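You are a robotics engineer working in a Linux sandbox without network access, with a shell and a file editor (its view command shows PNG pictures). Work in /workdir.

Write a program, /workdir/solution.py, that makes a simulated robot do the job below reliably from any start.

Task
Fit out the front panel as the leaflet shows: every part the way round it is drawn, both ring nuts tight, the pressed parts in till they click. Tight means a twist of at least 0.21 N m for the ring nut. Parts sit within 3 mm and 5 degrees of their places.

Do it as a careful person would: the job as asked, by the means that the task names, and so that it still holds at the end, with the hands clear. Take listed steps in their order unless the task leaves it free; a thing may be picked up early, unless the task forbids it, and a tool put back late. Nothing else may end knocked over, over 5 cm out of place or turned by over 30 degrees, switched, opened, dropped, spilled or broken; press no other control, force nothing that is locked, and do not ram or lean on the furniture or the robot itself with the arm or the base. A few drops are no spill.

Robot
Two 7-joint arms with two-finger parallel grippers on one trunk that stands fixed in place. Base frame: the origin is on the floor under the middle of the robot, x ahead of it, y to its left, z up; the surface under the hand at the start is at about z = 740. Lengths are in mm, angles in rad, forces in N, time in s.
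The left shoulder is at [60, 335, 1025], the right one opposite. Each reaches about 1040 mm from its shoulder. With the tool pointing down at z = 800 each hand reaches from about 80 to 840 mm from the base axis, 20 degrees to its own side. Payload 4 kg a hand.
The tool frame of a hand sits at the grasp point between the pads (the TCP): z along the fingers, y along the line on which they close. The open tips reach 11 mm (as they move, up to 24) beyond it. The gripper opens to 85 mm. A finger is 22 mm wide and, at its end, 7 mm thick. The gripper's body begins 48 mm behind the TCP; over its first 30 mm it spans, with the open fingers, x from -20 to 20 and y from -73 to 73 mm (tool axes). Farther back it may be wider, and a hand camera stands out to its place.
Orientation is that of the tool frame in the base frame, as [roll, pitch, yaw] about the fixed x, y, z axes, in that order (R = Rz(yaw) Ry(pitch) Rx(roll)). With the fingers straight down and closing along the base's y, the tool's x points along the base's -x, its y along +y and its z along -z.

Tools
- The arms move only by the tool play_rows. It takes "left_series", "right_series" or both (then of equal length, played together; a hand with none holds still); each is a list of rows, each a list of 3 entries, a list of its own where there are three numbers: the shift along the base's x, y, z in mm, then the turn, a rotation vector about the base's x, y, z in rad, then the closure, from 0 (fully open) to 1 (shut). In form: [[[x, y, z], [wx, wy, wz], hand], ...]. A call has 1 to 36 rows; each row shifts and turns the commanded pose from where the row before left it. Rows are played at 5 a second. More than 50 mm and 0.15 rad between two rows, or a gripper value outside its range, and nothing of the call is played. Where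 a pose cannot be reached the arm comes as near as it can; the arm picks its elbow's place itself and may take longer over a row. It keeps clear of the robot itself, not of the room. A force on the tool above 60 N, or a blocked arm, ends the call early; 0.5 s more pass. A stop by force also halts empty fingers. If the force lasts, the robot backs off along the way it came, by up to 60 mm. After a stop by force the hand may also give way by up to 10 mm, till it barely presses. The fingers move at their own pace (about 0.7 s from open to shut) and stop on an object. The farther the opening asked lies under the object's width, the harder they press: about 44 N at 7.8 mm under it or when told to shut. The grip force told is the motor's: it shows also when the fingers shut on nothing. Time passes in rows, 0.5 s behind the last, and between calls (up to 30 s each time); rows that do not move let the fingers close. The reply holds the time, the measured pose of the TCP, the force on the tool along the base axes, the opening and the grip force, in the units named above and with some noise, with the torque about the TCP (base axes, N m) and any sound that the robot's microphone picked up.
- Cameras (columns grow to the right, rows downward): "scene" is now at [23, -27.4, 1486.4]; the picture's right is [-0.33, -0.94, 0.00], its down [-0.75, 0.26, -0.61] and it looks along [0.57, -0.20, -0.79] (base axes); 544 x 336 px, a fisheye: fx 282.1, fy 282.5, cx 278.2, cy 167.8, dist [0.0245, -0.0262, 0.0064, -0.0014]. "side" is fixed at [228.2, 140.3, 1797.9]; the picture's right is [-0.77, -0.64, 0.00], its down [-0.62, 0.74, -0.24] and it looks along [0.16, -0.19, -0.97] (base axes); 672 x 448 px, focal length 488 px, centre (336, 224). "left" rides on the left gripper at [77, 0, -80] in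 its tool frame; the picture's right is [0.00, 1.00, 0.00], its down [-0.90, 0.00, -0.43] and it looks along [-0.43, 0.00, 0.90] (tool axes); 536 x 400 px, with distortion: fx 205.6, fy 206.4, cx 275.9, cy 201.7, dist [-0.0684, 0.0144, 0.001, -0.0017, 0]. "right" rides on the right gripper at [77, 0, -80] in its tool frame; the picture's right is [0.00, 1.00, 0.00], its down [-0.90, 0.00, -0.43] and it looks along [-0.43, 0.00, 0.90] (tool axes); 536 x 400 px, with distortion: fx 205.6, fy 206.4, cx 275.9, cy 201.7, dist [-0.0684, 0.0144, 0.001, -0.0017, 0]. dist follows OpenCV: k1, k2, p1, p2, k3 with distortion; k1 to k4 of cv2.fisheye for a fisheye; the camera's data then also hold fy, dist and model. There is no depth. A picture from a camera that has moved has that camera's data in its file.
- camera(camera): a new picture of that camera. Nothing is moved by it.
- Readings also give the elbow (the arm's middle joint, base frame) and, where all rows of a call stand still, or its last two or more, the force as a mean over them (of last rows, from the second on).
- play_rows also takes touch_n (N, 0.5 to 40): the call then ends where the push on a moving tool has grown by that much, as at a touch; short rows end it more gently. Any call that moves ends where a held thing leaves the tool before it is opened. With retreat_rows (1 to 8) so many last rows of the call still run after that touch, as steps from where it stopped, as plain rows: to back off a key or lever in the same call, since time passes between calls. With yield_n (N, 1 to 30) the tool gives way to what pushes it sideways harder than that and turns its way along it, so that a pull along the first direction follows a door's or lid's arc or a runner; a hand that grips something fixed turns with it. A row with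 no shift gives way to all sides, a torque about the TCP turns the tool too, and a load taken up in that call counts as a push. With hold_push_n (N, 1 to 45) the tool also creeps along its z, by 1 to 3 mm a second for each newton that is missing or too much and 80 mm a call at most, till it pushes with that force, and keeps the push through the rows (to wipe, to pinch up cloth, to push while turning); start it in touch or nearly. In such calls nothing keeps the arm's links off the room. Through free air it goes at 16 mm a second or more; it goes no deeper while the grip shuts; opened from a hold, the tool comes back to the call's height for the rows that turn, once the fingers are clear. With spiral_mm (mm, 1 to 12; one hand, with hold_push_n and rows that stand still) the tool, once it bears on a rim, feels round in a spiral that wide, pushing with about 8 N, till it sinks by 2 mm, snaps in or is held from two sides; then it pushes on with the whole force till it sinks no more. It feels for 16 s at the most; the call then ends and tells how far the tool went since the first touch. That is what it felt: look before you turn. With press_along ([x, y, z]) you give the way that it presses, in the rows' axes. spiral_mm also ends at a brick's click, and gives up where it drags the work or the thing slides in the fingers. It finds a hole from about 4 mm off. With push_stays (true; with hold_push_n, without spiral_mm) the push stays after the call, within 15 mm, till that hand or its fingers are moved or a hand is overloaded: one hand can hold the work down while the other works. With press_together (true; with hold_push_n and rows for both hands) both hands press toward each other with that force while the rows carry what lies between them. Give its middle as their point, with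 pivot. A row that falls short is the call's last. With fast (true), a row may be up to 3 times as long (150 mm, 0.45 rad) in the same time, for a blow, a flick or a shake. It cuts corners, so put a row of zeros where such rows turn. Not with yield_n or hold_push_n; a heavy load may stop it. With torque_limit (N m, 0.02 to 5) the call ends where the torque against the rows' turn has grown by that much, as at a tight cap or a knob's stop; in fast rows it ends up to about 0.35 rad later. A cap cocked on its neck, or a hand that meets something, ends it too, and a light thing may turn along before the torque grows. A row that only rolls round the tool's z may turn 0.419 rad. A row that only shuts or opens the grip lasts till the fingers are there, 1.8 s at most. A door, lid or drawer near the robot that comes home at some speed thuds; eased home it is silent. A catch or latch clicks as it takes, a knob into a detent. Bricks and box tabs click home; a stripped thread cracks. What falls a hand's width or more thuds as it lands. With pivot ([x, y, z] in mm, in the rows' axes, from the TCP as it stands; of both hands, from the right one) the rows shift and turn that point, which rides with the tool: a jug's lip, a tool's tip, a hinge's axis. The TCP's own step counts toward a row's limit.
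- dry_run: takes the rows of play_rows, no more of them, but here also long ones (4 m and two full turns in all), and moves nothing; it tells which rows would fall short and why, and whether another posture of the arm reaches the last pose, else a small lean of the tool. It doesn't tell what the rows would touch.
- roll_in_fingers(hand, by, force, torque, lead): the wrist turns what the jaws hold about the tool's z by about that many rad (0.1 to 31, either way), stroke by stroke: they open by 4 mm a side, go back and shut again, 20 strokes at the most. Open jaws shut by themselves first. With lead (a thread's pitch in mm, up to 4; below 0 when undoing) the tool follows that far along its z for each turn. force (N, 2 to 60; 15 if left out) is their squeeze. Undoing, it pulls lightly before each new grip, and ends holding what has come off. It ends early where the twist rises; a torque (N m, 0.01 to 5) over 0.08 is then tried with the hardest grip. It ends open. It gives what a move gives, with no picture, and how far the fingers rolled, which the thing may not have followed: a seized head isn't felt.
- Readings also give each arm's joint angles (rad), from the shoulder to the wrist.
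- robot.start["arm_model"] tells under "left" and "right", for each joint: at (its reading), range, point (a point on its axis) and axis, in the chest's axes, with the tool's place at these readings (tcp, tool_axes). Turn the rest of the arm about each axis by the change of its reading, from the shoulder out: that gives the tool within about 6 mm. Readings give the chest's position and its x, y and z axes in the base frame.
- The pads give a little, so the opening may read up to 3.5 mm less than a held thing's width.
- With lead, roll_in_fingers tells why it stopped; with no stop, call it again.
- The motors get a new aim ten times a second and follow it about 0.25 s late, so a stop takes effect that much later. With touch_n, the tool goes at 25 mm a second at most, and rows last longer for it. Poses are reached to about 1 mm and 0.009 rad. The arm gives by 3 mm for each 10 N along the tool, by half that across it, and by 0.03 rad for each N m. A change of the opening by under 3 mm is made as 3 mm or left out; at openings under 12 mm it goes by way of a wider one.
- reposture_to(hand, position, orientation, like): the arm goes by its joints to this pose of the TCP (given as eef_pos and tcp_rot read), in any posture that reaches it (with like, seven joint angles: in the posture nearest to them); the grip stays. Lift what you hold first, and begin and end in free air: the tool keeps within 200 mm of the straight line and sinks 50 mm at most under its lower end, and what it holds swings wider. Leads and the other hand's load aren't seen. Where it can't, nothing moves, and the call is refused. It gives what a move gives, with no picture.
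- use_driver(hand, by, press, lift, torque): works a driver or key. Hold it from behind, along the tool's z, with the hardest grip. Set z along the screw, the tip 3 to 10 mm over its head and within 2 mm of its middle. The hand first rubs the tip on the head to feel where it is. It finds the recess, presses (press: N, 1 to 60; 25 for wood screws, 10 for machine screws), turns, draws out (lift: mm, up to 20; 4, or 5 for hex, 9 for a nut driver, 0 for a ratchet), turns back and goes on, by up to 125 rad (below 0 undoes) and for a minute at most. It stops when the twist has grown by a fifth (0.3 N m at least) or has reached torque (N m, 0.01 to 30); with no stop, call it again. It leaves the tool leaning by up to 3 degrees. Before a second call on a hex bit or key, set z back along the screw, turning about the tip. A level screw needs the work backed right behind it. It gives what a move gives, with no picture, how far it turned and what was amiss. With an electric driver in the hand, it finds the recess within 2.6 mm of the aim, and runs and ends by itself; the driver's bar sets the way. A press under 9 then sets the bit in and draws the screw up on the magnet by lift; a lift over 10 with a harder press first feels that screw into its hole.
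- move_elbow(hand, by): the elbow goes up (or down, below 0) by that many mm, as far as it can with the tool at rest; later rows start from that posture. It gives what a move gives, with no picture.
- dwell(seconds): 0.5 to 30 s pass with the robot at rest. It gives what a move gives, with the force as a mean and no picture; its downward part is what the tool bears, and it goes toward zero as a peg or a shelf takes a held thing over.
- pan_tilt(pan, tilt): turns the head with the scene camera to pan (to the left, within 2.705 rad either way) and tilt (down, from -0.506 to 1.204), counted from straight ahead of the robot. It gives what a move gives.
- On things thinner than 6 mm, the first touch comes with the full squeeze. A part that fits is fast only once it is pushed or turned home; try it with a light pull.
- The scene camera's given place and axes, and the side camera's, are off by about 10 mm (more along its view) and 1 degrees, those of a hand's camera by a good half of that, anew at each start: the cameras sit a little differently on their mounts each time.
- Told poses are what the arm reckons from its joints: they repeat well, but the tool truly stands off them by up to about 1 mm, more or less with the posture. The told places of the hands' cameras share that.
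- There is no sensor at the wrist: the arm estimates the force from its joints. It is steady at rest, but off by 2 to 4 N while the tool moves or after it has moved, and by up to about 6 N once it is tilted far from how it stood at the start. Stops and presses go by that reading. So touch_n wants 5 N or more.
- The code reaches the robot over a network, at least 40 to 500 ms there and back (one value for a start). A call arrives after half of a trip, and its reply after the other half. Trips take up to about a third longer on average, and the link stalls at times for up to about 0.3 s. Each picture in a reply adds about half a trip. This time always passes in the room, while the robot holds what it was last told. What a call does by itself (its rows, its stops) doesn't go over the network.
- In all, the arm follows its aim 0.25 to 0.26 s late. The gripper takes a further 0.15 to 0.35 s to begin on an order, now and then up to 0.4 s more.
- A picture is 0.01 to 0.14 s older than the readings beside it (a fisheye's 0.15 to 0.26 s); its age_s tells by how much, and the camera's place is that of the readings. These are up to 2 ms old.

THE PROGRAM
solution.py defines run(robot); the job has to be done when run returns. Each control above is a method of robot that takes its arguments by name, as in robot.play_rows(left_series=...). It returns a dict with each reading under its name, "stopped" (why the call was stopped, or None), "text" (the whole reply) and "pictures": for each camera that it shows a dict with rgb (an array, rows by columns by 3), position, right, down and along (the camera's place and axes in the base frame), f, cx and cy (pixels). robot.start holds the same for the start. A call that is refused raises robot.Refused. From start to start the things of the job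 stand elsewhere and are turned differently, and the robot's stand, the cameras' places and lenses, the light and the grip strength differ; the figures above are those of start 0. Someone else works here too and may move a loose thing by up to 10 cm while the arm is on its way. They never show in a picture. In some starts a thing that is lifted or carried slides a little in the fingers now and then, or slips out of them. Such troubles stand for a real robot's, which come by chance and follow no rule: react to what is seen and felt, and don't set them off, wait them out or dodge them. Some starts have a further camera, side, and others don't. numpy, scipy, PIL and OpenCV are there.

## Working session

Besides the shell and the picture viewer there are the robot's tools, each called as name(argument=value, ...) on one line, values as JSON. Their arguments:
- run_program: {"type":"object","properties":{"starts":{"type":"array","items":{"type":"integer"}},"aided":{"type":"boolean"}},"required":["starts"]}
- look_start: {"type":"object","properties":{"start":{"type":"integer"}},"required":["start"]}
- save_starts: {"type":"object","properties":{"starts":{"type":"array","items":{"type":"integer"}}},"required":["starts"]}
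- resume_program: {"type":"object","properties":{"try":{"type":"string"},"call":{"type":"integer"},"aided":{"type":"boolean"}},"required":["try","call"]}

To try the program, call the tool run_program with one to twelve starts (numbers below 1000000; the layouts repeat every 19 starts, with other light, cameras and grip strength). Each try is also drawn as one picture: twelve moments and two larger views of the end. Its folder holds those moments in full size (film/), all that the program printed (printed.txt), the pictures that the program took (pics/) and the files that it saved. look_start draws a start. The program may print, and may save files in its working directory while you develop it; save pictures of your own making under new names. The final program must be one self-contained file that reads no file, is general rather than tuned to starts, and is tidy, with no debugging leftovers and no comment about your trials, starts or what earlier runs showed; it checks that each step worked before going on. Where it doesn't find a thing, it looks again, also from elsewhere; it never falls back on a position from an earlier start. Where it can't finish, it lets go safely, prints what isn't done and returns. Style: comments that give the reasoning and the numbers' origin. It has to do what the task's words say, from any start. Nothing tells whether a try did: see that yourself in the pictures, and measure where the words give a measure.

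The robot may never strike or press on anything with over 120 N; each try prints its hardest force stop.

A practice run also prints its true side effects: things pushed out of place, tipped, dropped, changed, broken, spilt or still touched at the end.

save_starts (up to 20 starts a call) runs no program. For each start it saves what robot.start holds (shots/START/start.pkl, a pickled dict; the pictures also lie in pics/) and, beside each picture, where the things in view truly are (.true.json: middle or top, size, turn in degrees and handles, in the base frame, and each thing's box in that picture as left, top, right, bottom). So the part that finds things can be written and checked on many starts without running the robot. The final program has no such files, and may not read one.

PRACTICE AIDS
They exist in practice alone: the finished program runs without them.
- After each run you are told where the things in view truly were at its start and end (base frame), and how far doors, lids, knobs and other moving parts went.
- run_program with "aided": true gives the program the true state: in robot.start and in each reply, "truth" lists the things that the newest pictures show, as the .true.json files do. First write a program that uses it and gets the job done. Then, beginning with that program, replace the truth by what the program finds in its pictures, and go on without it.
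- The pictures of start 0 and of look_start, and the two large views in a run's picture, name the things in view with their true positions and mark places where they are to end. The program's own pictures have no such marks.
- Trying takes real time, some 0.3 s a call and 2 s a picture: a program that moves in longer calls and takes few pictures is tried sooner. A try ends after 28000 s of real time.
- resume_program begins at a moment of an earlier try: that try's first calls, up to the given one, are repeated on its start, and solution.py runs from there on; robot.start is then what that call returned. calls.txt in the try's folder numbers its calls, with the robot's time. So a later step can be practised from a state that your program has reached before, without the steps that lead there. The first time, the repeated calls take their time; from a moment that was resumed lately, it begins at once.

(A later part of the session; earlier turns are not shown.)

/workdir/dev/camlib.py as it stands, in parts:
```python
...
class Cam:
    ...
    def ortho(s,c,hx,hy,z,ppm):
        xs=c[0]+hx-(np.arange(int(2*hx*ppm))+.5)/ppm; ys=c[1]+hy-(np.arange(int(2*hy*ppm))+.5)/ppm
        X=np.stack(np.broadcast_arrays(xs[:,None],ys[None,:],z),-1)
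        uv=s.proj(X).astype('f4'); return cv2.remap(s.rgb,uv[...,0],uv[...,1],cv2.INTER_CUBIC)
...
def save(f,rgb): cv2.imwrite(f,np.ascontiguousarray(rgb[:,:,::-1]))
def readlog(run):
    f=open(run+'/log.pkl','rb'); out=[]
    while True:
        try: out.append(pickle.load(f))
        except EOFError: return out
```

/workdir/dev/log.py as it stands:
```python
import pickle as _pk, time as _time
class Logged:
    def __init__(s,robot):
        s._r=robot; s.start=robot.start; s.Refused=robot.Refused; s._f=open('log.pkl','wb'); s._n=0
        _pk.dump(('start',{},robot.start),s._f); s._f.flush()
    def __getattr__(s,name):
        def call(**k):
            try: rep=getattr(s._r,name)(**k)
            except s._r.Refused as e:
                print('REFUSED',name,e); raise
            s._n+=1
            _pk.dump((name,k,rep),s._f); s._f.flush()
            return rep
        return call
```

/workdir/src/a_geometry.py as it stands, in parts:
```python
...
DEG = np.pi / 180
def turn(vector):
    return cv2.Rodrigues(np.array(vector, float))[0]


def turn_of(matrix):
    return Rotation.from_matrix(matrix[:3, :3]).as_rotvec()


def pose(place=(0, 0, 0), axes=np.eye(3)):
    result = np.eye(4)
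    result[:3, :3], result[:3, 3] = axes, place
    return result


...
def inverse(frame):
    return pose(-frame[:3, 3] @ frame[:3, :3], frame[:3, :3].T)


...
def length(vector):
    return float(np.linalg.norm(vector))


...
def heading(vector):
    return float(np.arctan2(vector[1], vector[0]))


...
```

View /workdir/v/dims_socket.png

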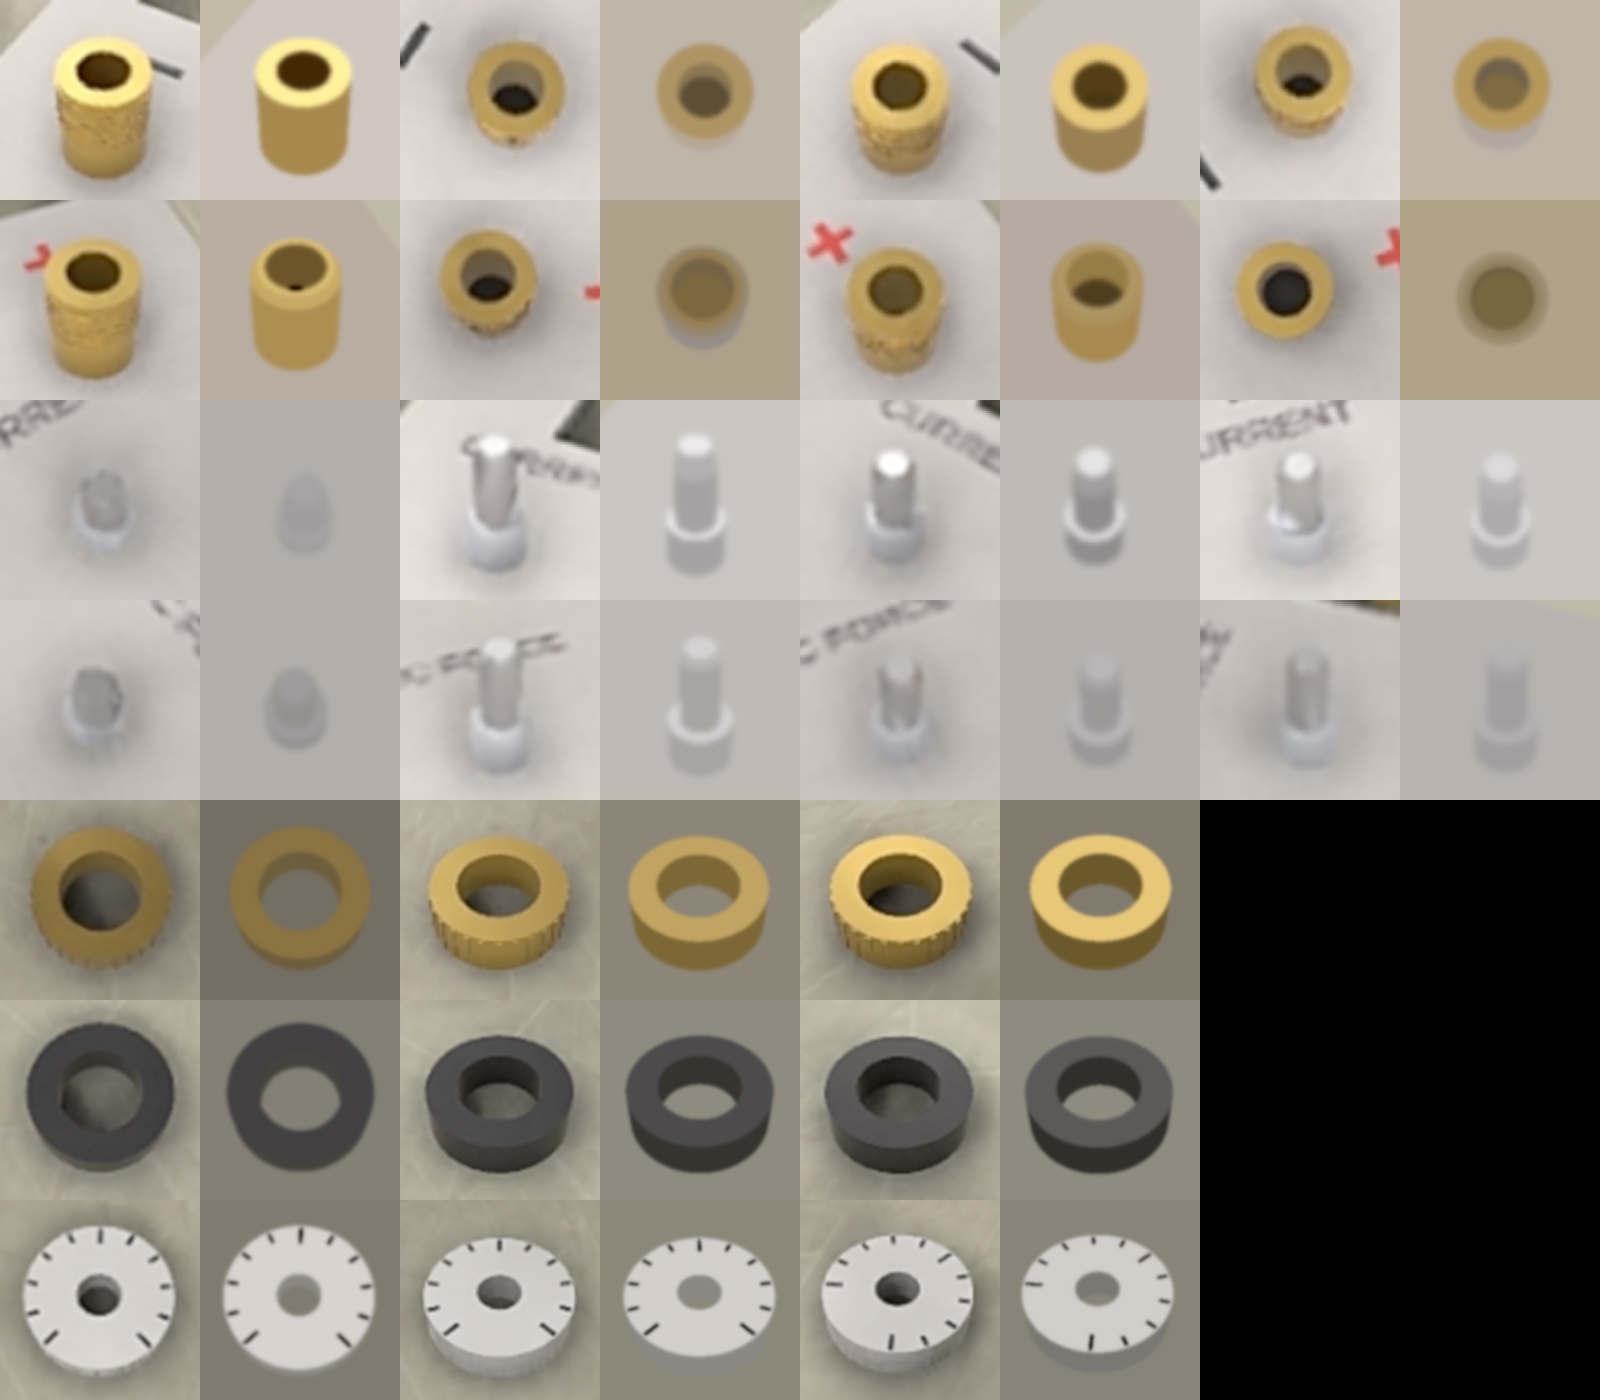

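View /workdir/v/dims_cap.png

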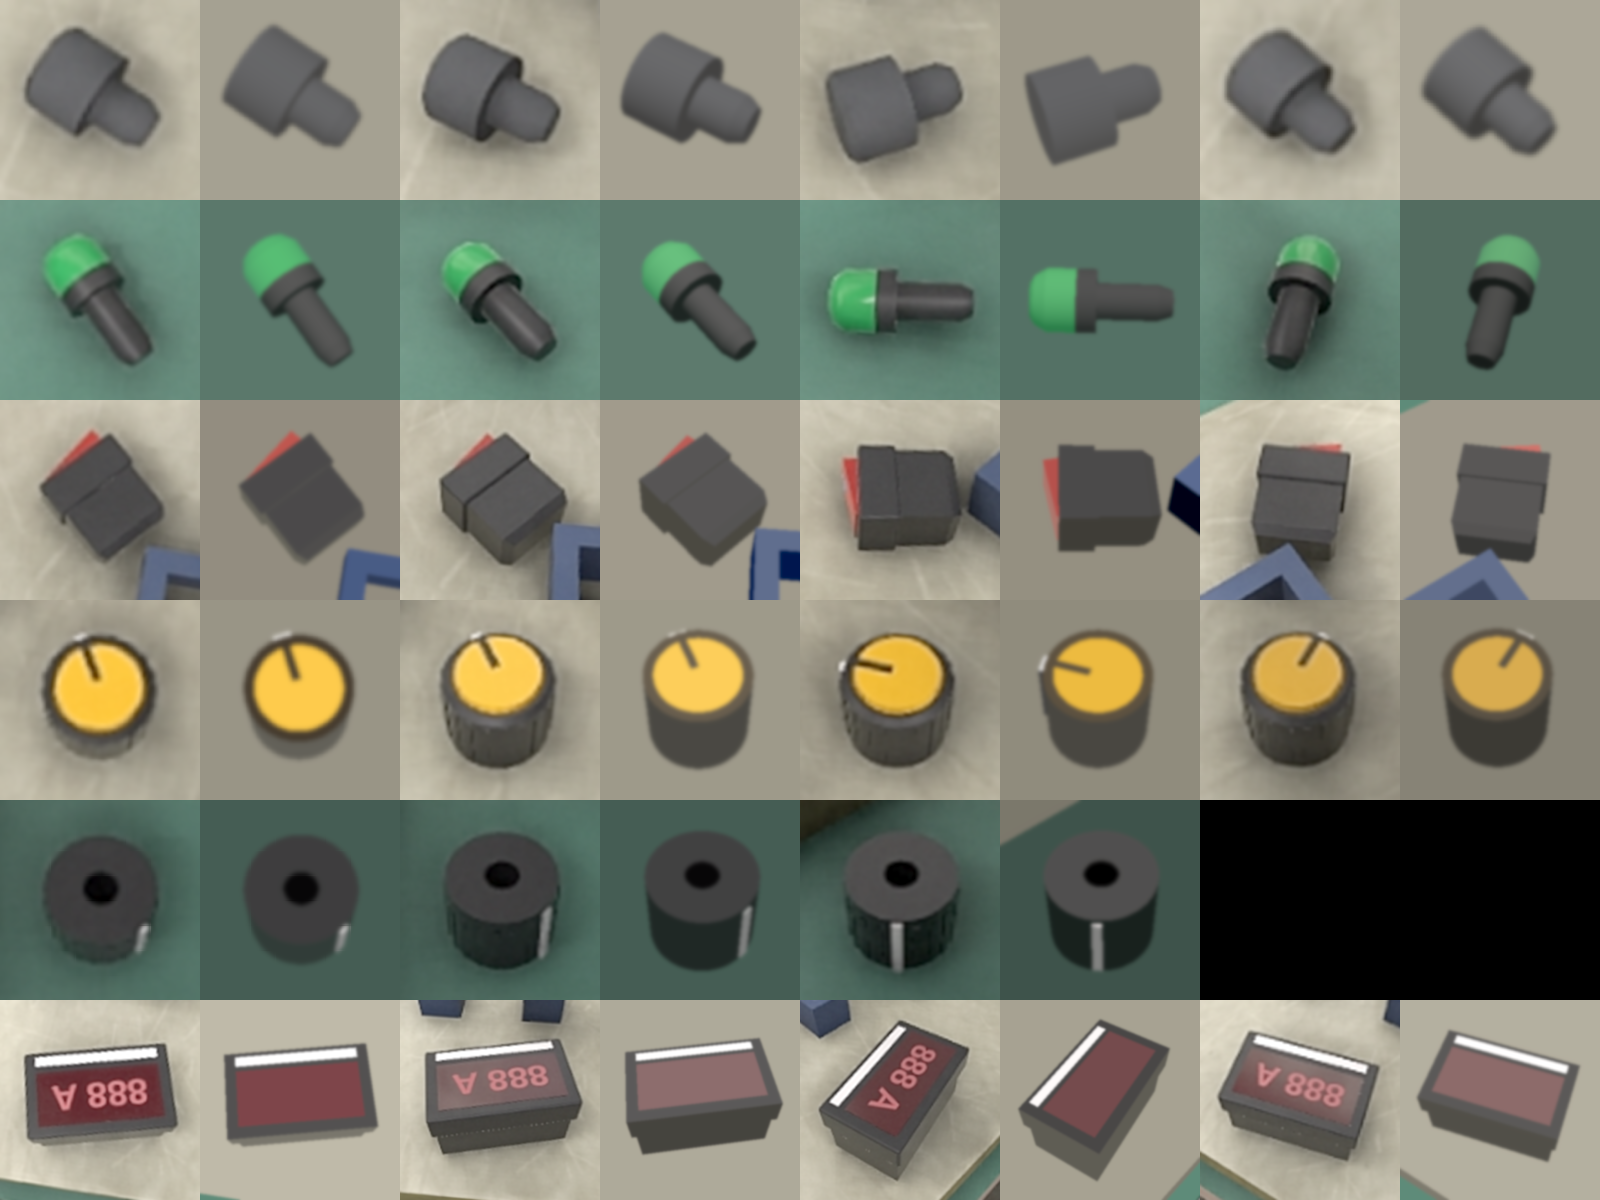

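```bash
cd /workdir; cat > dev/xarm.py <<'E'

np.set_printoptions(suppress=True,precision=2,linewidth=170)
DOWN=np.diag([-1.,1,-1])
def tip(w): return -30.6+np.sqrt(55**2-((w-13)/2)**2)
def down(yaw): return turn(Z*yaw*DEG)@DOWN
class XA:
    def __init__(s,robot,side,P):
        s.r=robot; s.h=side; s.B=pose(P); s.read(robot.start); s.aim=s.T.copy(); s.g=float(np.clip(1-s.w/85,0,1)) if robot.start[side+'_grasp_force']<5 else 1.; s.n=0
    def read(s,rep):
        h=s.h; s.rep=rep
        s.T=inverse(s.B)@pose(rep[h+'_eef_pos'],Rotation.from_euler('xyz',rep[h+'_tcp_rot']).as_matrix()); s.w=rep[h+'_grip_width']; s.F=np.array(rep[h+'_ft_force']); s.q=np.array(rep[h+'_joint angles'])
        return rep
    def say(s,tag,full=False):
        r=s.rep; print(tag,'t',r['t'],'p',s.T[:3,3],'lag',s.T[:3,3]-s.aim[:3,3],turn_of(s.T@inverse(s.aim))/DEG,'w',s.w,'gf',r[s.h+'_grasp_force'],'F',s.F,'M',np.array(r[s.h+'_wrist_torque']),'q',s.q,'stopped',r['stopped'])
        for l in r['text'].split('\n'):
            if full or not (l.startswith(('left_','right_','t:','chest','head')) or not l.strip()): print('      |',l[:600])
    def go(s,*Ts,step=35,rot=.14,still=0,tag=None,**k):
        rows=[]
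        for T in Ts:
            d=T[:3,3]-s.aim[:3,3]; w=turn_of(T@inverse(s.aim)); n=int(max(1,np.ceil(length(d)/step),np.ceil(length(w)/rot)))
            rows+=[[(d/n).tolist(),(w/n).tolist(),s.g]]*n; s.aim=T.copy()
        rows+=[[[0,0,0],[0,0,0],s.g]]*still
        while rows:
            rep=s.read(s.r.play_rows(**{s.h+'_series':rows[:36]},**k)); rows=rows[36:]
            if rep['stopped']: break
        if tag or rep['stopped']: s.say(tag or 'STOP')
        if rep['stopped'] or k: s.aim=s.T.copy()
        return rep
    def exact(s,T,tag=None):
        s.go(T,still=1)
        for i in range(4):
            e=T[:3,3]-s.T[:3,3]; w=turn_of(T@inverse(s.T))
            if length(e)<.3 and length(w)<.006: break
            s.go(pose(s.aim[:3,3]+e,turn(w)@s.aim[:3,:3]),still=1)
        if tag: print('exact',i,T[:3,3]-s.T[:3,3],turn_of(T@inverse(s.T))/DEG); s.say(tag)
    def by(s,d,**k): return s.go(pose(d)@s.aim,**k)
    def grip(s,w,tag=None):
        s.g=float(np.clip(1-w/85,0,1)); s.go(still=1,tag=tag)
    def call(s,name,**k):
        s.read(getattr(s.r,name)(hand=s.h,**k)); s.say(name+str(k)); s.aim=s.T.copy()
    def snap(s,name=None,cam=None):
        cam=cam or s.h; rep=s.read(s.r.camera(camera=cam))
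        if name:
            d={k:v for k,v in rep.items() if k!='pictures'}; d['pic']=rep['pictures'][cam]; d['hand']=cam
            _pk.dump(d,open(name+'.pkl','wb')); cv2.imwrite(name+'.png',d['pic']['rgb'][:,:,::-1])
        return rep
    def truth(s,*names,name=None):
        rep=s.snap(name); out=[]
        for t in rep['truth']:
            if any(n in t['name'] for n in names):
                c=np.array(t['centre'])-s.B[:3,3]; print('   TRUTH',t['name'],c,'yaw',t['yaw'],'tilt',t['tilt'],np.array(t['foot_top_z'])-755); out.append((c,t['yaw'],t['tilt']))
        return out
def at(x,y,z,yaw=180): return pose((x,y,z),down(yaw))
E
cat > dev/x1.py <<'E'
def run(robot):
    robot=Logged(robot); P=(498,-60,755); L=XA(robot,'left',P); R=XA(robot,'right',P)
    L.go(at(-50,330,280,0))
    def pick(name,near,w,h):
        R.go(at(near[0],near[1],150,0)); c=min(R.truth(name),key=lambda t:length(t[0][:2]-near))[0]
        R.grip(w+14); z=1.2+tip(w)
        R.go(at(c[0],c[1],z+20,0)); R.exact(at(c[0],c[1],z,0),'at '+name); R.grip(0,'shut'); R.by(Z*15,step=8); R.by(Z*55,tag='lifted'); return z
    z=pick('black ins',(-78,-162),30,9)
    R.go(at(-70,42,z+70,0)); R.exact(at(-70,42,z+51,0),'over'); R.truth('black ins',name='ring_held')
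    R.by(-Z*22.5,step=1.5,touch_n=6,tag='down'); R.go(still=3,hold_push_n=8,tag='push'); R.grip(44,'open'); R.by(Z*50); R.truth('black ins')
    z=pick('red ins',(-82,-222),30,9)
    R.go(at(-70,-42,z+70,0)); R.exact(at(-70+2,-42+1.5,z+50,0),'over off')
    R.go(still=3,hold_push_n=10,spiral_mm=5,tag='spiral'); R.go(still=2,tag='after'); R.grip(44,'open'); R.by(Z*50); R.truth('red ins')
    for near,y in(((-75,-285),42),((5,-285),-42)):
        z=pick('ring nut',near,28,10)
        R.go(at(-70,y,z+70,0)); R.exact(at(-70,y,z+50,0),'over')
        R.go(still=3,hold_push_n=8,spiral_mm=4,tag='spiral'); R.truth('ring nut',name='nut_on')
        R.call('roll_in_fingers',by=6.28,force=15,torque=0.3,lead=1.0); R.truth('ring nut')
        R.call('roll_in_fingers',by=6.28,force=15,torque=0.3,lead=1.0); R.truth('ring nut')
        break
E
cat > mkx.sh <<'E'
cat src/a_geometry.py dev/log.py dev/xarm.py dev/$1.py > solution.py; python -m py_compile solution.py && echo built
E
sh mkx.sh x1
```

```text
built
```

run_program(starts=[0], aided=true)

```text
start 0: the program crashed; ended at 4 s after 3 calls; force stops 0; side effects: none; picture: runs/006_start0/film.png
truly, at the start (base frame, mm): black insulating ring middle [420.0, -222.0, 759.0], turned 2.0 degrees; red insulating ring middle [416.0, -282.0, 759.0], turned 170.0 degrees; vent louvre middle [574.0, 99.0, 765.0], turned -73.0 degrees; current meter middle [345.0, 145.0, 768.0], turned 104.0 degrees; rocker switch middle [514.0, 215.0, 762.0], turned -132.0 degrees; green lamp middle [435.0, 311.0, 746.0], turned -137.0 degrees; yellow lamp middle [547.0, -160.0, 761.0], turned -4.0 degrees; dust cap middle [351.0, 38.0, 763.0], turned -108.0 degrees; dust cap middle [385.0, 274.0, 748.0], turned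 86.0 degrees; white scale ring middle [583.0, -205.0, 759.0], turned -90.0 degrees; blue scale ring middle [568.0, -294.0, 759.0], turned 149.0 degrees; pointer knob middle [553.0, -411.0, 748.0], turned -43.0 degrees; pointer knob middle [457.0, 47.0, 763.0], turned -61.0 degrees; ring nut middle [423.0, -345.0, 760.0], turned -90.0 degrees; ring nut middle [503.0, -345.0, 760.0], turned -90.0 degrees; panel plate middle [498.0, -60.0, 783.0], turned -90.0 degrees
truly, at the end (base frame, mm): black insulating ring middle [420.0, -222.0, 759.0], turned 2.0 degrees; red insulating ring middle [416.0, -282.0, 759.0], turned 170.0 degrees; vent louvre middle [574.0, 99.0, 765.0], turned -73.0 degrees; current meter middle [345.0, 145.0, 768.0], turned 104.0 degrees; rocker switch middle [514.0, 215.0, 762.0], turned -132.0 degrees; green lamp middle [435.0, 311.0, 746.0], turned -137.0 degrees; yellow lamp middle [547.0, -160.0, 761.0], turned -4.0 degrees; dust cap middle [351.0, 38.0, 763.0], turned -108.0 degrees; dust cap middle [385.0, 274.0, 748.0], turned 86.0 degrees; white scale ring middle [583.0, -205.0, 759.0], turned -90.0 degrees; blue scale ring middle [568.0, -294.0, 759.0], turned 149.0 degrees; pointer knob middle [553.0, -411.0, 748.0], turned -43.0 degrees; pointer knob middle [457.0, 47.0, 763.0], turned -61.0 degrees; ring nut middle [423.0, -345.0, 760.0], turned -90.0 degrees; ring nut middle [503.0, -345.0, 760.0], turned -90.0 degrees; panel plate middle [498.0, -60.0, 783.0], turned -90.0 degrees
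Traceback (most recent call last):
  File "solution.py", line 152, in run
    z=pick('black ins',(-78,-162),30,9)
  File "solution.py", line 149, in pick
    R.go(at(near[0],near[1],150,0)); c=min(R.truth(name),key=lambda t:length(t[0][:2]-near))[0]
                                           ~~~~~~~^^^^^^
  File "solution.py", line 139, in truth
    rep=s.snap(name); out=[]
  File "solution.py", line 133, in snap
    cam=cam or s.h; rep=s.read(s.r.camera(camera=cam))
                        ~~~~~~^^^^^^^^^^^^^^^^^^^^^^^^
  File "solution.py", line 102, in read
    s.T=inverse(s.B)@pose(rep[h+'_eef_pos'],Rotation.from_euler('xyz',rep[h+'_tcp_rot']).as_matrix()); s.w=rep[h+'_grip_width']; s.F=np.array(rep[h+'_ft_force']); s.q=np.array(rep[h+'_joint angles'])
                          ~~~^^^^^^^^^^^^^^
KeyError: 'right_eef_pos'
```

```bash
cd /workdir; python - <<'E'
import sys; sys.path.insert(0,'dev')
from camlib import *
L=readlog('runs/006_start0'); n,k,r=L[-1]; print(n,k,r.keys(),r['text'][:700]); print(r['pictures']['right'].keys()); print(L[-2][2].keys(),L[-2][2]['text'])
E
sed -i "s/rep=s.read(s.r.camera(camera=cam))/rep={**s.rep,**s.r.camera(camera=cam)}/" dev/xarm.py; sh mkx.sh x1
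```

```text
camera {'camera': 'right'} dict_keys(['stopped', 'text', 'taken', 'truth', 'pictures']) taken
dict_keys(['position', 'right', 'down', 'along', 'f', 'cx', 'cy', 'fy', 'dist', 'model', 'age_s', 'rgb'])
dict_keys(['stopped', 'text', 't', 'left_eef_pos', 'left_tcp_rot', 'left_ft_force', 'left_wrist_torque', 'left_grip_width', 'left_grasp_force', 'left_joint angles', 'left_elbow', 'right_eef_pos', 'right_tcp_rot', 'right_ft_force', 'right_wrist_torque', 'right_grip_width', 'right_grasp_force', 'right_joint angles', 'right_elbow', "right joints allow a turn about the tool's z of", 'chest position', 'chest axes', 'head pan, tilt', 'truth', 'pictures']) t: 3.8
left_eef_pos: [447.7, 269.7, 1034.7]
left_tcp_rot: [-3.14, 0.0, -3.141]
left_ft_force: [0.7, 0.4, -0.3]
left_wrist_torque: [-0.13, 0.0, 0.03]
left_grip_width: 85.3
left_grasp_force: 0.2
left_joint angles: [-0.482, 0.325, -0.848, 1.627, 0.25, 1.304, 2.735]
left_elbow: [170.9, 397.1, 1424.8]
right_eef_pos: [419.9, -221.8, 905.3]
right_tcp_rot: [-3.14, -0.002, 3.142]
right_ft_force: [-0.2, 0.6, -0.4]
right_wrist_torque: [0.01, -0.04, -0.06]
right_grip_width: 85.3
right_grasp_force: 0.2
right_joint angles: [-0.504, 0.663, -1.215, 1.923, 0.714, 1.079, 2.128]
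right_elbow: [277.9, -461.2, 1360.0]
right joints allow a turn about the tool's z of: [6.283, -1.571]
chest position: [-0.1, 0.0, 1024.8]
chest axes: [[1.0, 0.0, 0.0], [0.0, 1.0, 0.0], [0.0, 0.0, 1.0]]
head pan, tilt: [-0.333, 0.918]
built
```

run_program(starts=[0], aided=true)

```text
start 0: the program ran to its end; ended at 147 s after 66 calls; force stops 0; side effects: none; picture: runs/007_start0/film.png
truly, at the start (base frame, mm): black insulating ring middle [420.0, -222.0, 759.0], turned 2.0 degrees; red insulating ring middle [416.0, -282.0, 759.0], turned 170.0 degrees; vent louvre middle [574.0, 99.0, 765.0], turned -73.0 degrees; current meter middle [345.0, 145.0, 768.0], turned 104.0 degrees; rocker switch middle [514.0, 215.0, 762.0], turned -132.0 degrees; green lamp middle [435.0, 311.0, 746.0], turned -137.0 degrees; yellow lamp middle [547.0, -160.0, 761.0], turned -4.0 degrees; dust cap middle [351.0, 38.0, 763.0], turned -108.0 degrees; dust cap middle [385.0, 274.0, 748.0], turned 86.0 degrees; white scale ring middle [583.0, -205.0, 759.0], turned -90.0 degrees; blue scale ring middle [568.0, -294.0, 759.0], turned 149.0 degrees; pointer knob middle [553.0, -411.0, 748.0], turned -43.0 degrees; pointer knob middle [457.0, 47.0, 763.0], turned -61.0 degrees; ring nut middle [423.0, -345.0, 760.0], turned -90.0 degrees; ring nut middle [503.0, -345.0, 760.0], turned -90.0 degrees; panel plate middle [498.0, -60.0, 783.0], turned -90.0 degrees
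truly, at the end (base frame, mm): black insulating ring middle [458.0, -16.0, 787.0], turned -161.0 degrees; red insulating ring middle [426.0, -100.0, 787.0], turned 164.0 degrees; vent louvre middle [574.0, 99.0, 765.0], turned -73.0 degrees; current meter middle [345.0, 145.0, 768.0], turned 104.0 degrees; rocker switch middle [514.0, 215.0, 762.0], turned -132.0 degrees; green lamp middle [435.0, 311.0, 746.0], turned -137.0 degrees; yellow lamp middle [547.0, -166.0, 762.0], turned -88.0 degrees; dust cap middle [353.0, 37.0, 763.0], turned -26.0 degrees; dust cap middle [385.0, 274.0, 748.0], turned 86.0 degrees; white scale ring middle [583.0, -205.0, 759.0], turned -90.0 degrees; blue scale ring middle [568.0, -294.0, 759.0], turned 149.0 degrees; pointer knob middle [553.0, -411.0, 748.0], turned -43.0 degrees; pointer knob middle [457.0, 47.0, 763.0], turned -61.0 degrees; ring nut middle [426.0, -20.0, 798.0], turned -94.0 degrees; ring nut middle [503.0, -345.0, 760.0], turned -90.0 degrees; panel plate middle [498.0, -60.0, 783.0], turned -90.0 degrees
 right joints allow a turn about the tool's z of: [6.283, -1.047]
shut t 73.6 p [ -74.4 -285.    25.4] lag [0.2  0.2  0.27] [ 0.33  0.11 -0.02] w 27.9 gf 43.5 F [ 0.1  1.2 -1.3] M [-0.2   0.04 -0.23] q [-0.68  0.84 -0.95  2.1   1.04  0.78  2.19] stopped None
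      | right joints allow a turn about the tool's z of: [6.283, -1.047]
lifted t 75.9 p [ -74.7 -285.    95.8] lag [-0.1   0.2   0.67] [ 0.33  0.   -0.02] w 27.9 gf 43.8 F [-0.1  1.8 -2.1] M [-0.18  0.02 -0.24] q [-0.79  0.73 -1.12  2.04  0.84  0.93  2.35] stopped None
      | right joints allow a turn about the tool's z of: [6.283, -1.047]
exact 3 [-0.1  -1.    0.19] [ 0.32 -0.52 -0.04]
over t 84.3 p [-69.9  43.   74.9] lag [0.5  0.7  0.27] [-0.01  0.23 -0.09] w 27.9 gf 43.8 F [-1.2  0.4 -1.9] M [-0.03 -0.2  -0.24] q [ 0.16  0.9  -0.96  1.65  0.82  1.06  1.77] stopped None
      | right joints allow a turn about the tool's z of: [6.283, -1.571]
spiral t 89.5 p [-73.4  40.9  66.4] lag [-3.   -1.4  -8.23] [-0.01 -0.06  0.2 ] w 27.9 gf 44.2 F [ 0.   0.1 -1.5] M [-0.04 -0.02 -0.15] q [ 0.16  0.9  -0.94  1.67  0.83  1.03  1.75] stopped stopped in row 3 (right hand): it sank and bears again, or is held from two sides; the commanded pose is now the measured one
      | right joints allow a turn about the tool's z of: [6.283, -1.571]
      | the right tool went since the first touch: [-3.7, -1.1, -6.6]
      | stopped in row 3 (right hand): it sank and bears again, or is held from two sides; the commanded pose is now the measured one
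   TRUTH ring nut [-72.  41.  46.] yaw -94.0 tilt 0 [41. 51.]
   TRUTH ring nut [   5. -285.    5.] yaw -90.0 tilt 0 [ 0. 10.]
roll_in_fingers{'by': 6.28, 'force': 15, 'torque': 0.3, 'lead': 1.0} t 113.0 p [-72.4  39.8  65. ] lag [ 1.  -1.1 -1.4] [  -0.62   -1.01 -179.92] w 41.5 gf 0.1 F [-0.6  0.9 -1.2] M [-0.14 -0.06 -0.07] q [ 0.65  0.68 -0.08  1.7   0.07  0.78 -0.76] stopped None
      | fingers rolled: 6.283
      | strokes: 3
   TRUTH ring nut [-73.  40.  45.] yaw -94.0 tilt 0 [40. 50.]
   TRUTH ring nut [   5. -285.    5.] yaw -90.0 tilt 0 [ 0. 10.]
roll_in_fingers{'by': 6.28, 'force': 15, 'torque': 0.3, 'lead': 1.0} t 146.1 p [-73.   40.1  64.2] lag [-0.6  0.3 -0.8] [-0.57 -0.01  0.23] w 41.5 gf 0.1 F [-1.3  0.4  0.3] M [ 0.07 -0.23 -0.22] q [ 0.72  0.68  0.02  1.69  0.    0.79 -0.69] stopped None
      | fingers rolled: 6.283
      | strokes: 4
   TRUTH ring nut [-72.  40.  43.] yaw -94.0 tilt 0 [38. 48.]
   TRUTH ring nut [   5. -285.    5.] yaw -90.0 tilt 0 [ 0. 10.]
```

```bash
cd /workdir; sed -i "s/if full or not (l.startswith(('left_','right_','t:','chest','head')) or not l.strip())/if full or not (l.startswith(('left_','right_','t:','chest','head')) or not l.strip() or 'joints allow' in l)/" dev/xarm.py; grep -v "joints allow" runs/007_start0/printed.txt | head -40; cat runs/007_start0/calls.txt | head -30
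```

```text
   TRUTH black insulating ring [ -78. -162.    4.] yaw 2.0 tilt 0 [0. 9.]
exact 2 [0.1  0.1  0.14] [ 0.03  0.   -0.02]
at black ins t 10.9 p [ -78.1 -162.1   24.8] lag [ 0.1   0.2  -0.22] [-0.1  -0.    0.07] w 44.5 gf 0.1 F [-0.9  1.5 -1.4] M [-0.23 -0.08 -0.2 ] q [-0.33  0.84 -0.93  2.06  1.02  0.79  1.89] stopped None
shut t 12.4 p [ -78.1 -162.1   24.9] lag [ 0.1   0.2  -0.12] [-0.1  -0.    0.07] w 29.9 gf 43.5 F [-0.8  1.4 -1.1] M [-0.2  -0.07 -0.2 ] q [-0.33  0.85 -0.93  2.06  1.01  0.79  1.89] stopped None
lifted t 14.7 p [ -78.2 -162.2   95.5] lag [0.   0.1  0.48] [-0.1  -0.    0.07] w 29.9 gf 43.4 F [-0.3  0.4 -2.1] M [-0.01 -0.04 -0.22] q [-0.43  0.74 -1.11  2.    0.84  0.95  2.03] stopped None
exact 1 [0.2  0.   0.04] [ 0.09  0.   -0.02]
over t 18.9 p [-70.2  42.   75.9] lag [-0.5  -0.1  -0.38] [-0.18 -0.    0.05] w 29.9 gf 43.9 F [-1.  -0.1 -0.9] M [ 0.09 -0.11 -0.08] q [ 0.15  0.89 -0.96  1.66  0.83  1.05  1.76] stopped None
   TRUTH black insulating ring [-70.  42.  55.] yaw 2.0 tilt 0 [51. 60.]
down t 21.2 p [-69.5  42.6  72.7] lag [ 0.2   0.5  18.92] [-0.18 -0.    0.05] w 29.9 gf 43.7 F [-1.2  0.5 -0.6] M [-0.02 -0.11 -0.08] q [ 0.16  0.9  -0.96  1.66  0.83  1.04  1.76] stopped stopped in row 6 (right hand): the force on the tool changed by as much as was asked; the commanded pose now lies on the row's line, as far along as the tool got
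      | stopped in row 6 (right hand): the force on the tool changed by as much as was asked; the commanded pose now lies on the row's line, as far along as the tool got
push t 22.6 p [-69.3  42.7  72.7] lag [0.2 0.1 0. ] [0.   0.   0.07] w 29.9 gf 43.9 F [-3.  -1.6  8.8] M [-0.05 -0.06 -0.08] q [ 0.16  0.9  -0.96  1.66  0.83  1.04  1.76] stopped None
open t 24.4 p [-69.4  42.7  72.7] lag [-0.1  0.   0. ] [-0.   -0.   -0.07] w 43.5 gf 0.0 F [-1.1  0.6 -0.6] M [-0.03 -0.12 -0.1 ] q [ 0.16  0.9  -0.96  1.66  0.83  1.04  1.76] stopped None
   TRUTH black insulating ring [-39.  44.  32.] yaw -161.0 tilt 180 [28. 37.]
   TRUTH red insulating ring [ -82. -222.    4.] yaw 170.0 tilt 0 [0. 9.]
exact 3 [0.2  0.   0.04] [ 0.09 -0.11 -0.02]
at red ins t 35.6 p [ -82.2 -222.    24.9] lag [-0.2  -0.8  -5.46] [0.1  0.11 0.06] w 43.5 gf 0.0 F [-0.2  0.1 -0.5] M [-0.03 -0.07 -0.19] q [-0.5   0.83 -0.93  2.12  1.03  0.76  2.01] stopped None
shut t 37.3 p [ -82.  -221.7   24.7] lag [ 0.   -0.5  -5.66] [0.1  0.11 0.06] w 29.6 gf 44.2 F [-0.2  0.2 -0.6] M [-0.04 -0.07 -0.18] q [-0.5   0.83 -0.93  2.12  1.03  0.76  2.01] stopped None
lifted t 39.5 p [ -82.5 -221.5   95.6] lag [-0.5  -0.3  -4.76] [0.16 0.11 0.06] w 29.6 gf 43.9 F [ 0.   1.  -2.7] M [-0.11  0.01 -0.25] q [-0.61  0.71 -1.11  2.05  0.82  0.92  2.18] stopped None
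exact 3 [0.2  0.1  0.14] [-0.32 -0.11  0.02]
over off t 47.2 p [-68.2 -40.6  74.8] lag [ 0.  -0.2 -5.4] [0.32 0.23 0.05] w 29.2 gf 43.7 F [-1.2  0.7 -2. ] M [ 0.01 -0.23 -0.14] q [-0.06  0.83 -0.99  1.83  0.84  0.96  1.84] stopped None
spiral t 57.1 p [-73.7 -39.2  52.2] lag [ -5.5   1.2 -28. ] [-0.03 -0.17 -0.42] w 28.9 gf 43.2 F [-0.7  0.1 -0.5] M [-0.04 -0.11 -0.1 ] q [-0.02  0.85 -0.94  1.87  0.88  0.91  1.78] stopped stopped in row 3 (right hand): it sank and bears again, or is held from two sides; the commanded pose is now the measured one
      | the right tool went since the first touch: [-5.6, 1.3, -20.1]
      | stopped in row 3 (right hand): it sank and bears again, or is held from two sides; the commanded pose is now the measured one
after t 58.4 p [-73.5 -39.   52.2] lag [0.2 0.2 0. ] [0. 0. 0.] w 28.9 gf 43.8 F [-1.3  0.6 -1. ] M [-0.01 -0.1  -0.1 ] q [-0.02  0.85 -0.94  1.86  0.88  0.91  1.78] stopped None
open t 59.7 p [-73.5 -39.   52.2] lag [0.2 0.2 0. ] [0. 0. 0.] w 43.5 gf 0.0 F [-1.5  0.5 -1.2] M [ 0.03 -0.13 -0.1 ] q [-0.02  0.85 -0.94  1.86  0.88  0.91  1.78] stopped None
   TRUTH red insulating ring [-73. -39.  32.] yaw 165.0 tilt 0 [28. 37.]
   TRUTH ring nut [ -75. -285.    5.] yaw -90.0 tilt 0 [ 0. 10.]
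   TRUTH ring nut [   5. -285.    5.] yaw -90.0 tilt 0 [ 0. 10.]
exact 3 [-0.1  -0.7  -0.21] [-0.32 -0.11  0.03]
at ring nut t 72.1 p [ -74.9 -284.3   25.3] lag [-0.3   0.9   0.17] [ 0.33  0.11 -0.02] w 43.5 gf 0.1 F [ 0.   1.  -1.2] M [-0.15  0.   -0.24] q [-0.68  0.84 -0.95  2.1   1.04  0.78  2.19] stopped None
shut t 73.6 p [ -74.4 -285.    25.4] lag [0.2  0.2  0.27] [ 0.33  0.11 -0.02] w 27.9 gf 43.5 F [ 0.1  1.2 -1.3] M [-0.2   0.04 -0.23] q [-0.68  0.84 -0.95  2.1   1.04  0.78  2.19] stopped None
lifted t 75.9 p [ -74.7 -285.    95.8] lag [-0.1   0.2   0.67] [ 0.33  0.   -0.02] w 27.9 gf 43.8 F [-0.1  1.8 -2.1] M [-0.18  0.02 -0.24] q [-0.79  0.73 -1.12  2.04  0.84  0.93  2.35] stopped None
exact 3 [-0.1  -1.    0.19] [ 0.32 -0.52 -0.04]
over t 84.3 p [-69.9  43.   74.9] lag [0.5  0.7  0.27] [-0.01  0.23 -0.09] w 27.9 gf 43.8 F [-1.2  0.4 -1.9] M [-0.03 -0.2  -0.24] q [ 0.16  0.9  -0.96  1.65  0.82  1.06  1.77] stopped None
spiral t 89.5 p [-73.4  40.9  66.4] lag [-3.   -1.4  -8.23] [-0.01 -0.06  0.2 ] w 27.9 gf 44.2 F [ 0.   0.1 -1.5] M [-0.04 -0.02 -0.15] q [ 0.16  0.9  -0.94  1.67  0.83  1.03  1.75] stopped stopped in row 3 (right hand): it sank and bears again, or is held from two sides; the commanded pose is now the measured one
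      | the right tool went since the first touch: [-3.7, -1.1, -6.6]
      | stopped in row 3 (right hand): it sank and bears again, or is held from two sides; the commanded pose is now the measured one
   TRUTH ring nut [-72.  41.  46.] yaw -94.0 tilt 0 [41. 51.]
   TRUTH ring nut [   5. -285.    5.] yaw -90.0 tilt 0 [ 0. 10.]
roll_in_fingers{'by': 6.28, 'force': 15, 'torque': 0.3, 'lead': 1.0} t 113.0 p [-72.4  39.8  65. ] lag [ 1.  -1.1 -1.4] [  -0.62   -1.01 -179.92] w 41.5 gf 0.1 F [-0.6  0.9 -1.2] M [-0.14 -0.06 -0.07] q [ 0.65  0.68 -0.08  1.7   0.07  0.78 -0.76] stopped None
1 1.5 s play_rows
2 3.8 s play_rows
3 4.1 s camera
4 5.8 s play_rows
5 7.5 s play_rows
6 8.6 s play_rows
7 9.8 s play_rows
8 10.9 s play_rows
9 12.4 s play_rows
10 13.6 s play_rows
11 14.7 s play_rows
12 16.7 s play_rows
13 17.8 s play_rows
14 18.9 s play_rows
15 19.2 s camera
16 21.2 s play_rows
17 22.6 s play_rows
18 24.4 s play_rows
19 25.5 s play_rows
20 25.8 s camera
21 28.3 s play_rows
22 28.5 s camera
23 29.5 s play_rows
24 31.1 s play_rows
25 32.2 s play_rows
26 33.4 s play_rows
27 34.5 s play_rows
28 35.6 s play_rows
29 37.3 s play_rows
30 38.4 s play_rows
```

View /workdir/runs/007_start0/film.png

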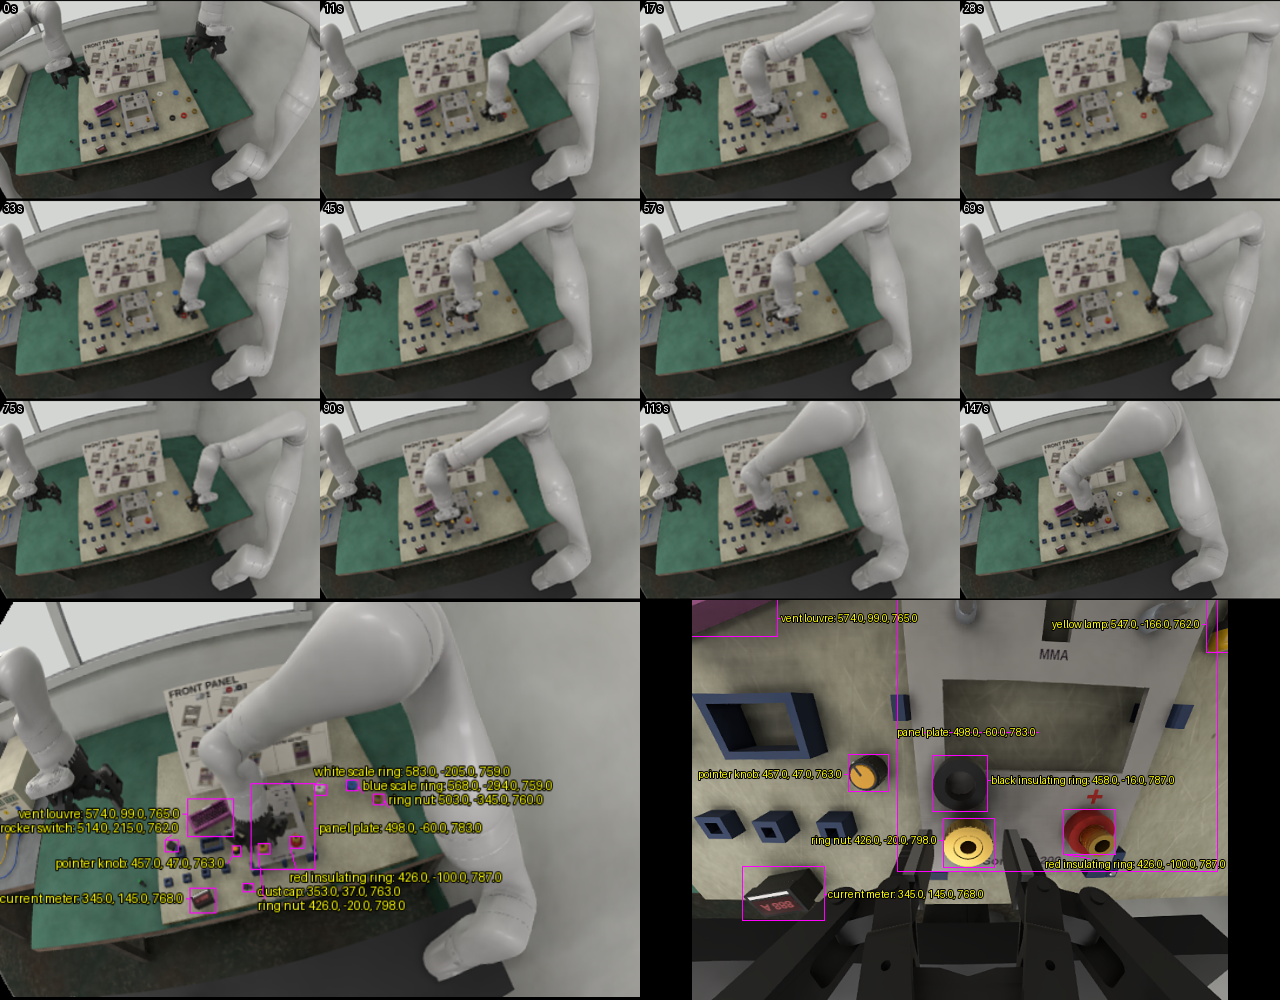

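```bash
cd /workdir; ls runs/007_start0/pics runs/007_start0/film; python - <<'E'
import sys; sys.path.insert(0,'dev')
from camlib import *
corr=np.array([-.03,.66,1.94,-.0108,-.0013,-.0004])
L=[r for n,k,r in readlog('runs/007_start0') if n=='camera']
row=[]
for r in L:
    c=Cam(r['pictures']['right'],corr); row.append(c)
ims=[]
for i,cs,z in ((1,(428,-18),803),(4,(428,-102),803),(4,(428,-102),792),(6,(428,-18),806),(7,(428,-18),805),(8,(428,-18),803),(8,(428,-102),803),(8,(428,-102),792)):
    im=row[i].ortho(cs,25,25,z,8).copy()
    for r in (4.8,8,14): cv2.circle(im,(200,200),int(r*8),(0,255,255),1)
    ims.append(im)
save('v/a.png',np.vstack([np.hstack(ims[:4]),np.hstack(ims[4:])])); print('ok',len(L))
E
```

```text
runs/007_start0/film:
00_0s.png
01_11s.png
02_17s.png
03_28s.png
04_33s.png
05_45s.png
06_57s.png
07_69s.png
08_75s.png
09_90s.png
10_113s.png
11_147s.png

runs/007_start0/pics:
000_left.json
000_left.png
000_right.json
000_right.png
000_scene.json
000_scene.png
000_side.json
000_side.png
003_right.json
003_right.png
018_right.json
018_right.png
024_right.json
024_right.png
027_right.json
027_right.png
051_right.json
051_right.png
054_right.json
054_right.png
076_right.json
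076_right.png
079_right.json
079_right.png
082_right.json
082_right.png
ok 9
```

View /workdir/v/a.png

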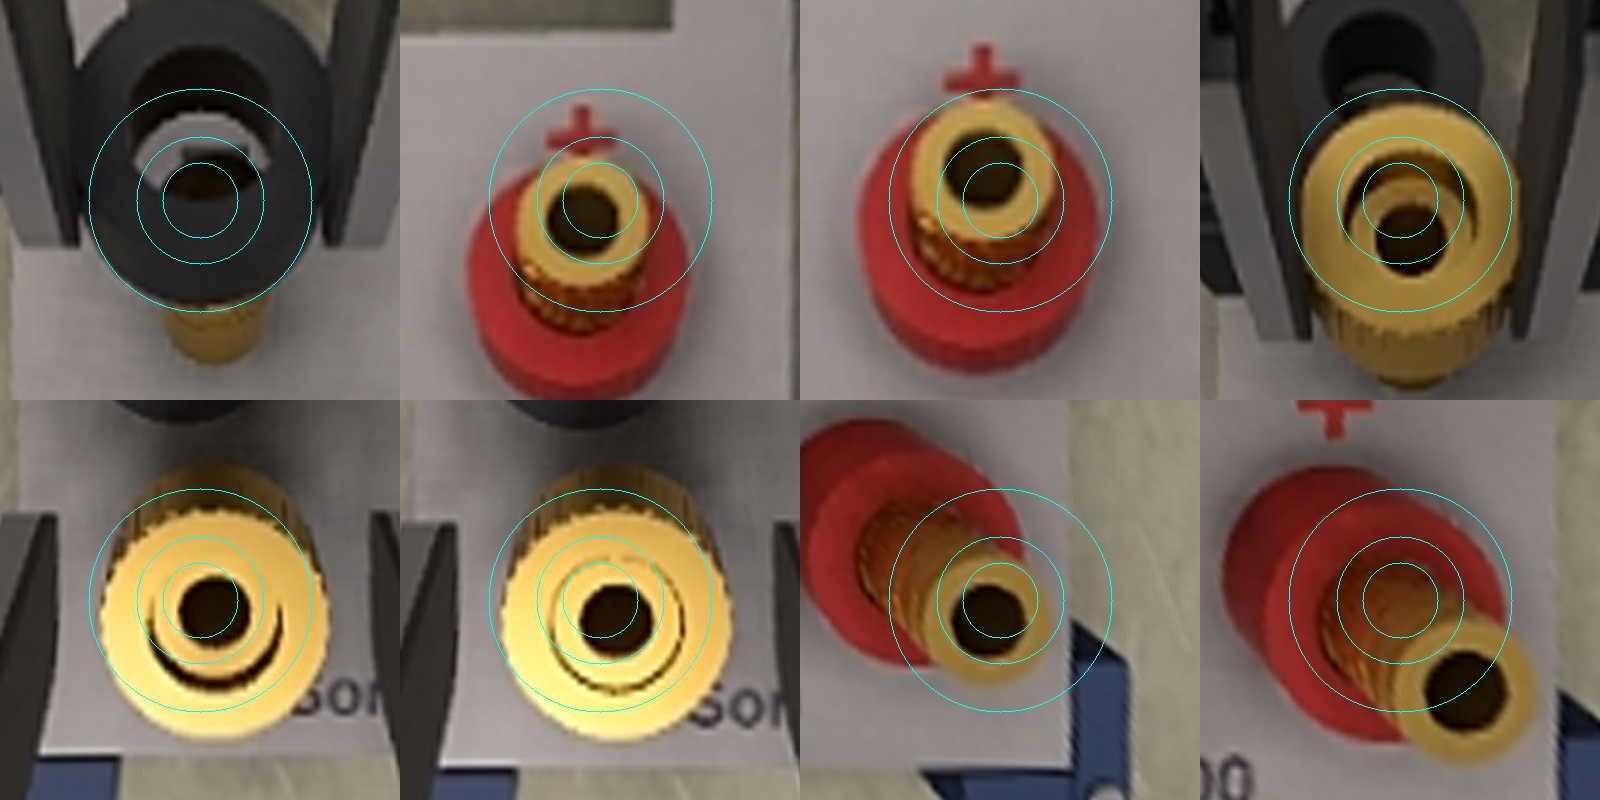

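```bash
cd /workdir; python - <<'E'
import re
s=open('dev/xarm.py').read()
s=s.replace("        if rep['stopped'] or k: s.aim=s.T.copy()\n","        if rep['stopped'] or k or length(s.T[:3,3]-s.aim[:3,3])>2: s.aim=s.T.copy()\n")
s+='''
def slant(a,u,beta,w,reach,floor):
    """tool pose relative to part origin (world axes); a axis, u up; camera on the +u side"""
    b=beta*DEG; z=-(a*np.cos(b)+u*np.sin(b)); x=u*np.cos(b)-a*np.sin(b); y=np.cross(z,x)
    c=a*(reach+11*np.sin(b))+u*(floor+11*np.cos(b))
    return pose(c-z*tip(w),np.c_[x,y,z])
'''
open('dev/xarm.py','w').write(s)
E
cat > dev/x2.py <<'E'
def run(robot):
    robot=Logged(robot); P=(498,-60,755); L=XA(robot,'left',P); R=XA(robot,'right',P)
    L.go(at(-50,330,280,0))
    def pick(name,near,w,h):
        R.go(at(near[0],near[1],150,0)); c=min(R.truth(name),key=lambda t:length(t[0][:2]-near))[0]
        R.grip(w+14); z=1.2+tip(w)
        R.go(at(c[0],c[1],z+20,0)); R.exact(at(c[0],c[1],z,0)); R.grip(0); R.by(Z*15,step=8); R.by(Z*55); return z
    for name,near,y in(('black ins',(-78,-162),40),('red ins',(-82,-222),-40)):
        z=pick(name,near,30,9)
        R.go(at(-72,y,z+70,0)); R.exact(at(-72,y,z+50,0),'over')
        R.go(still=3,hold_push_n=8,spiral_mm=4,tag='spiral'); R.grip(44); R.by(Z*50); R.truth(name)
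    for near,y in(((-75,-285),40),((5,-285),-40)):
        z=pick('ring nut',near,28,10)
        R.go(at(-72,y,z+70,0)); R.exact(at(-72,y,z+50,0),'over')
        R.go(still=3,hold_push_n=8,spiral_mm=4,tag='spiral'); R.truth('ring nut')
        R.call('roll_in_fingers',by=31,force=15,torque=0.3,lead=1.5); R.truth('ring nut')
        if y>0:
            R.call('roll_in_fingers',by=3,force=15,torque=0.3,lead=1.5); R.truth('ring nut')
        else:
            for tq in(.4,.5,.7,1.0): R.call('roll_in_fingers',by=3,force=15,torque=tq,lead=1.5); R.truth('ring nut')
        R.by(Z*90); yaw=heading(-R.T[:3,0])/DEG; print('yaw',yaw)
        R.read(robot.reposture_to(hand='right',position=[420,-222,905],orientation=[-np.pi,0,np.pi],like=[-0.504, 0.663, -1.215, 1.923, 0.714, 1.079, 2.128])); R.aim=R.T.copy(); R.say('repost')
    R.go(at(-60,-330,280,0))
E
sh mkx.sh x2
```

```text
built
```

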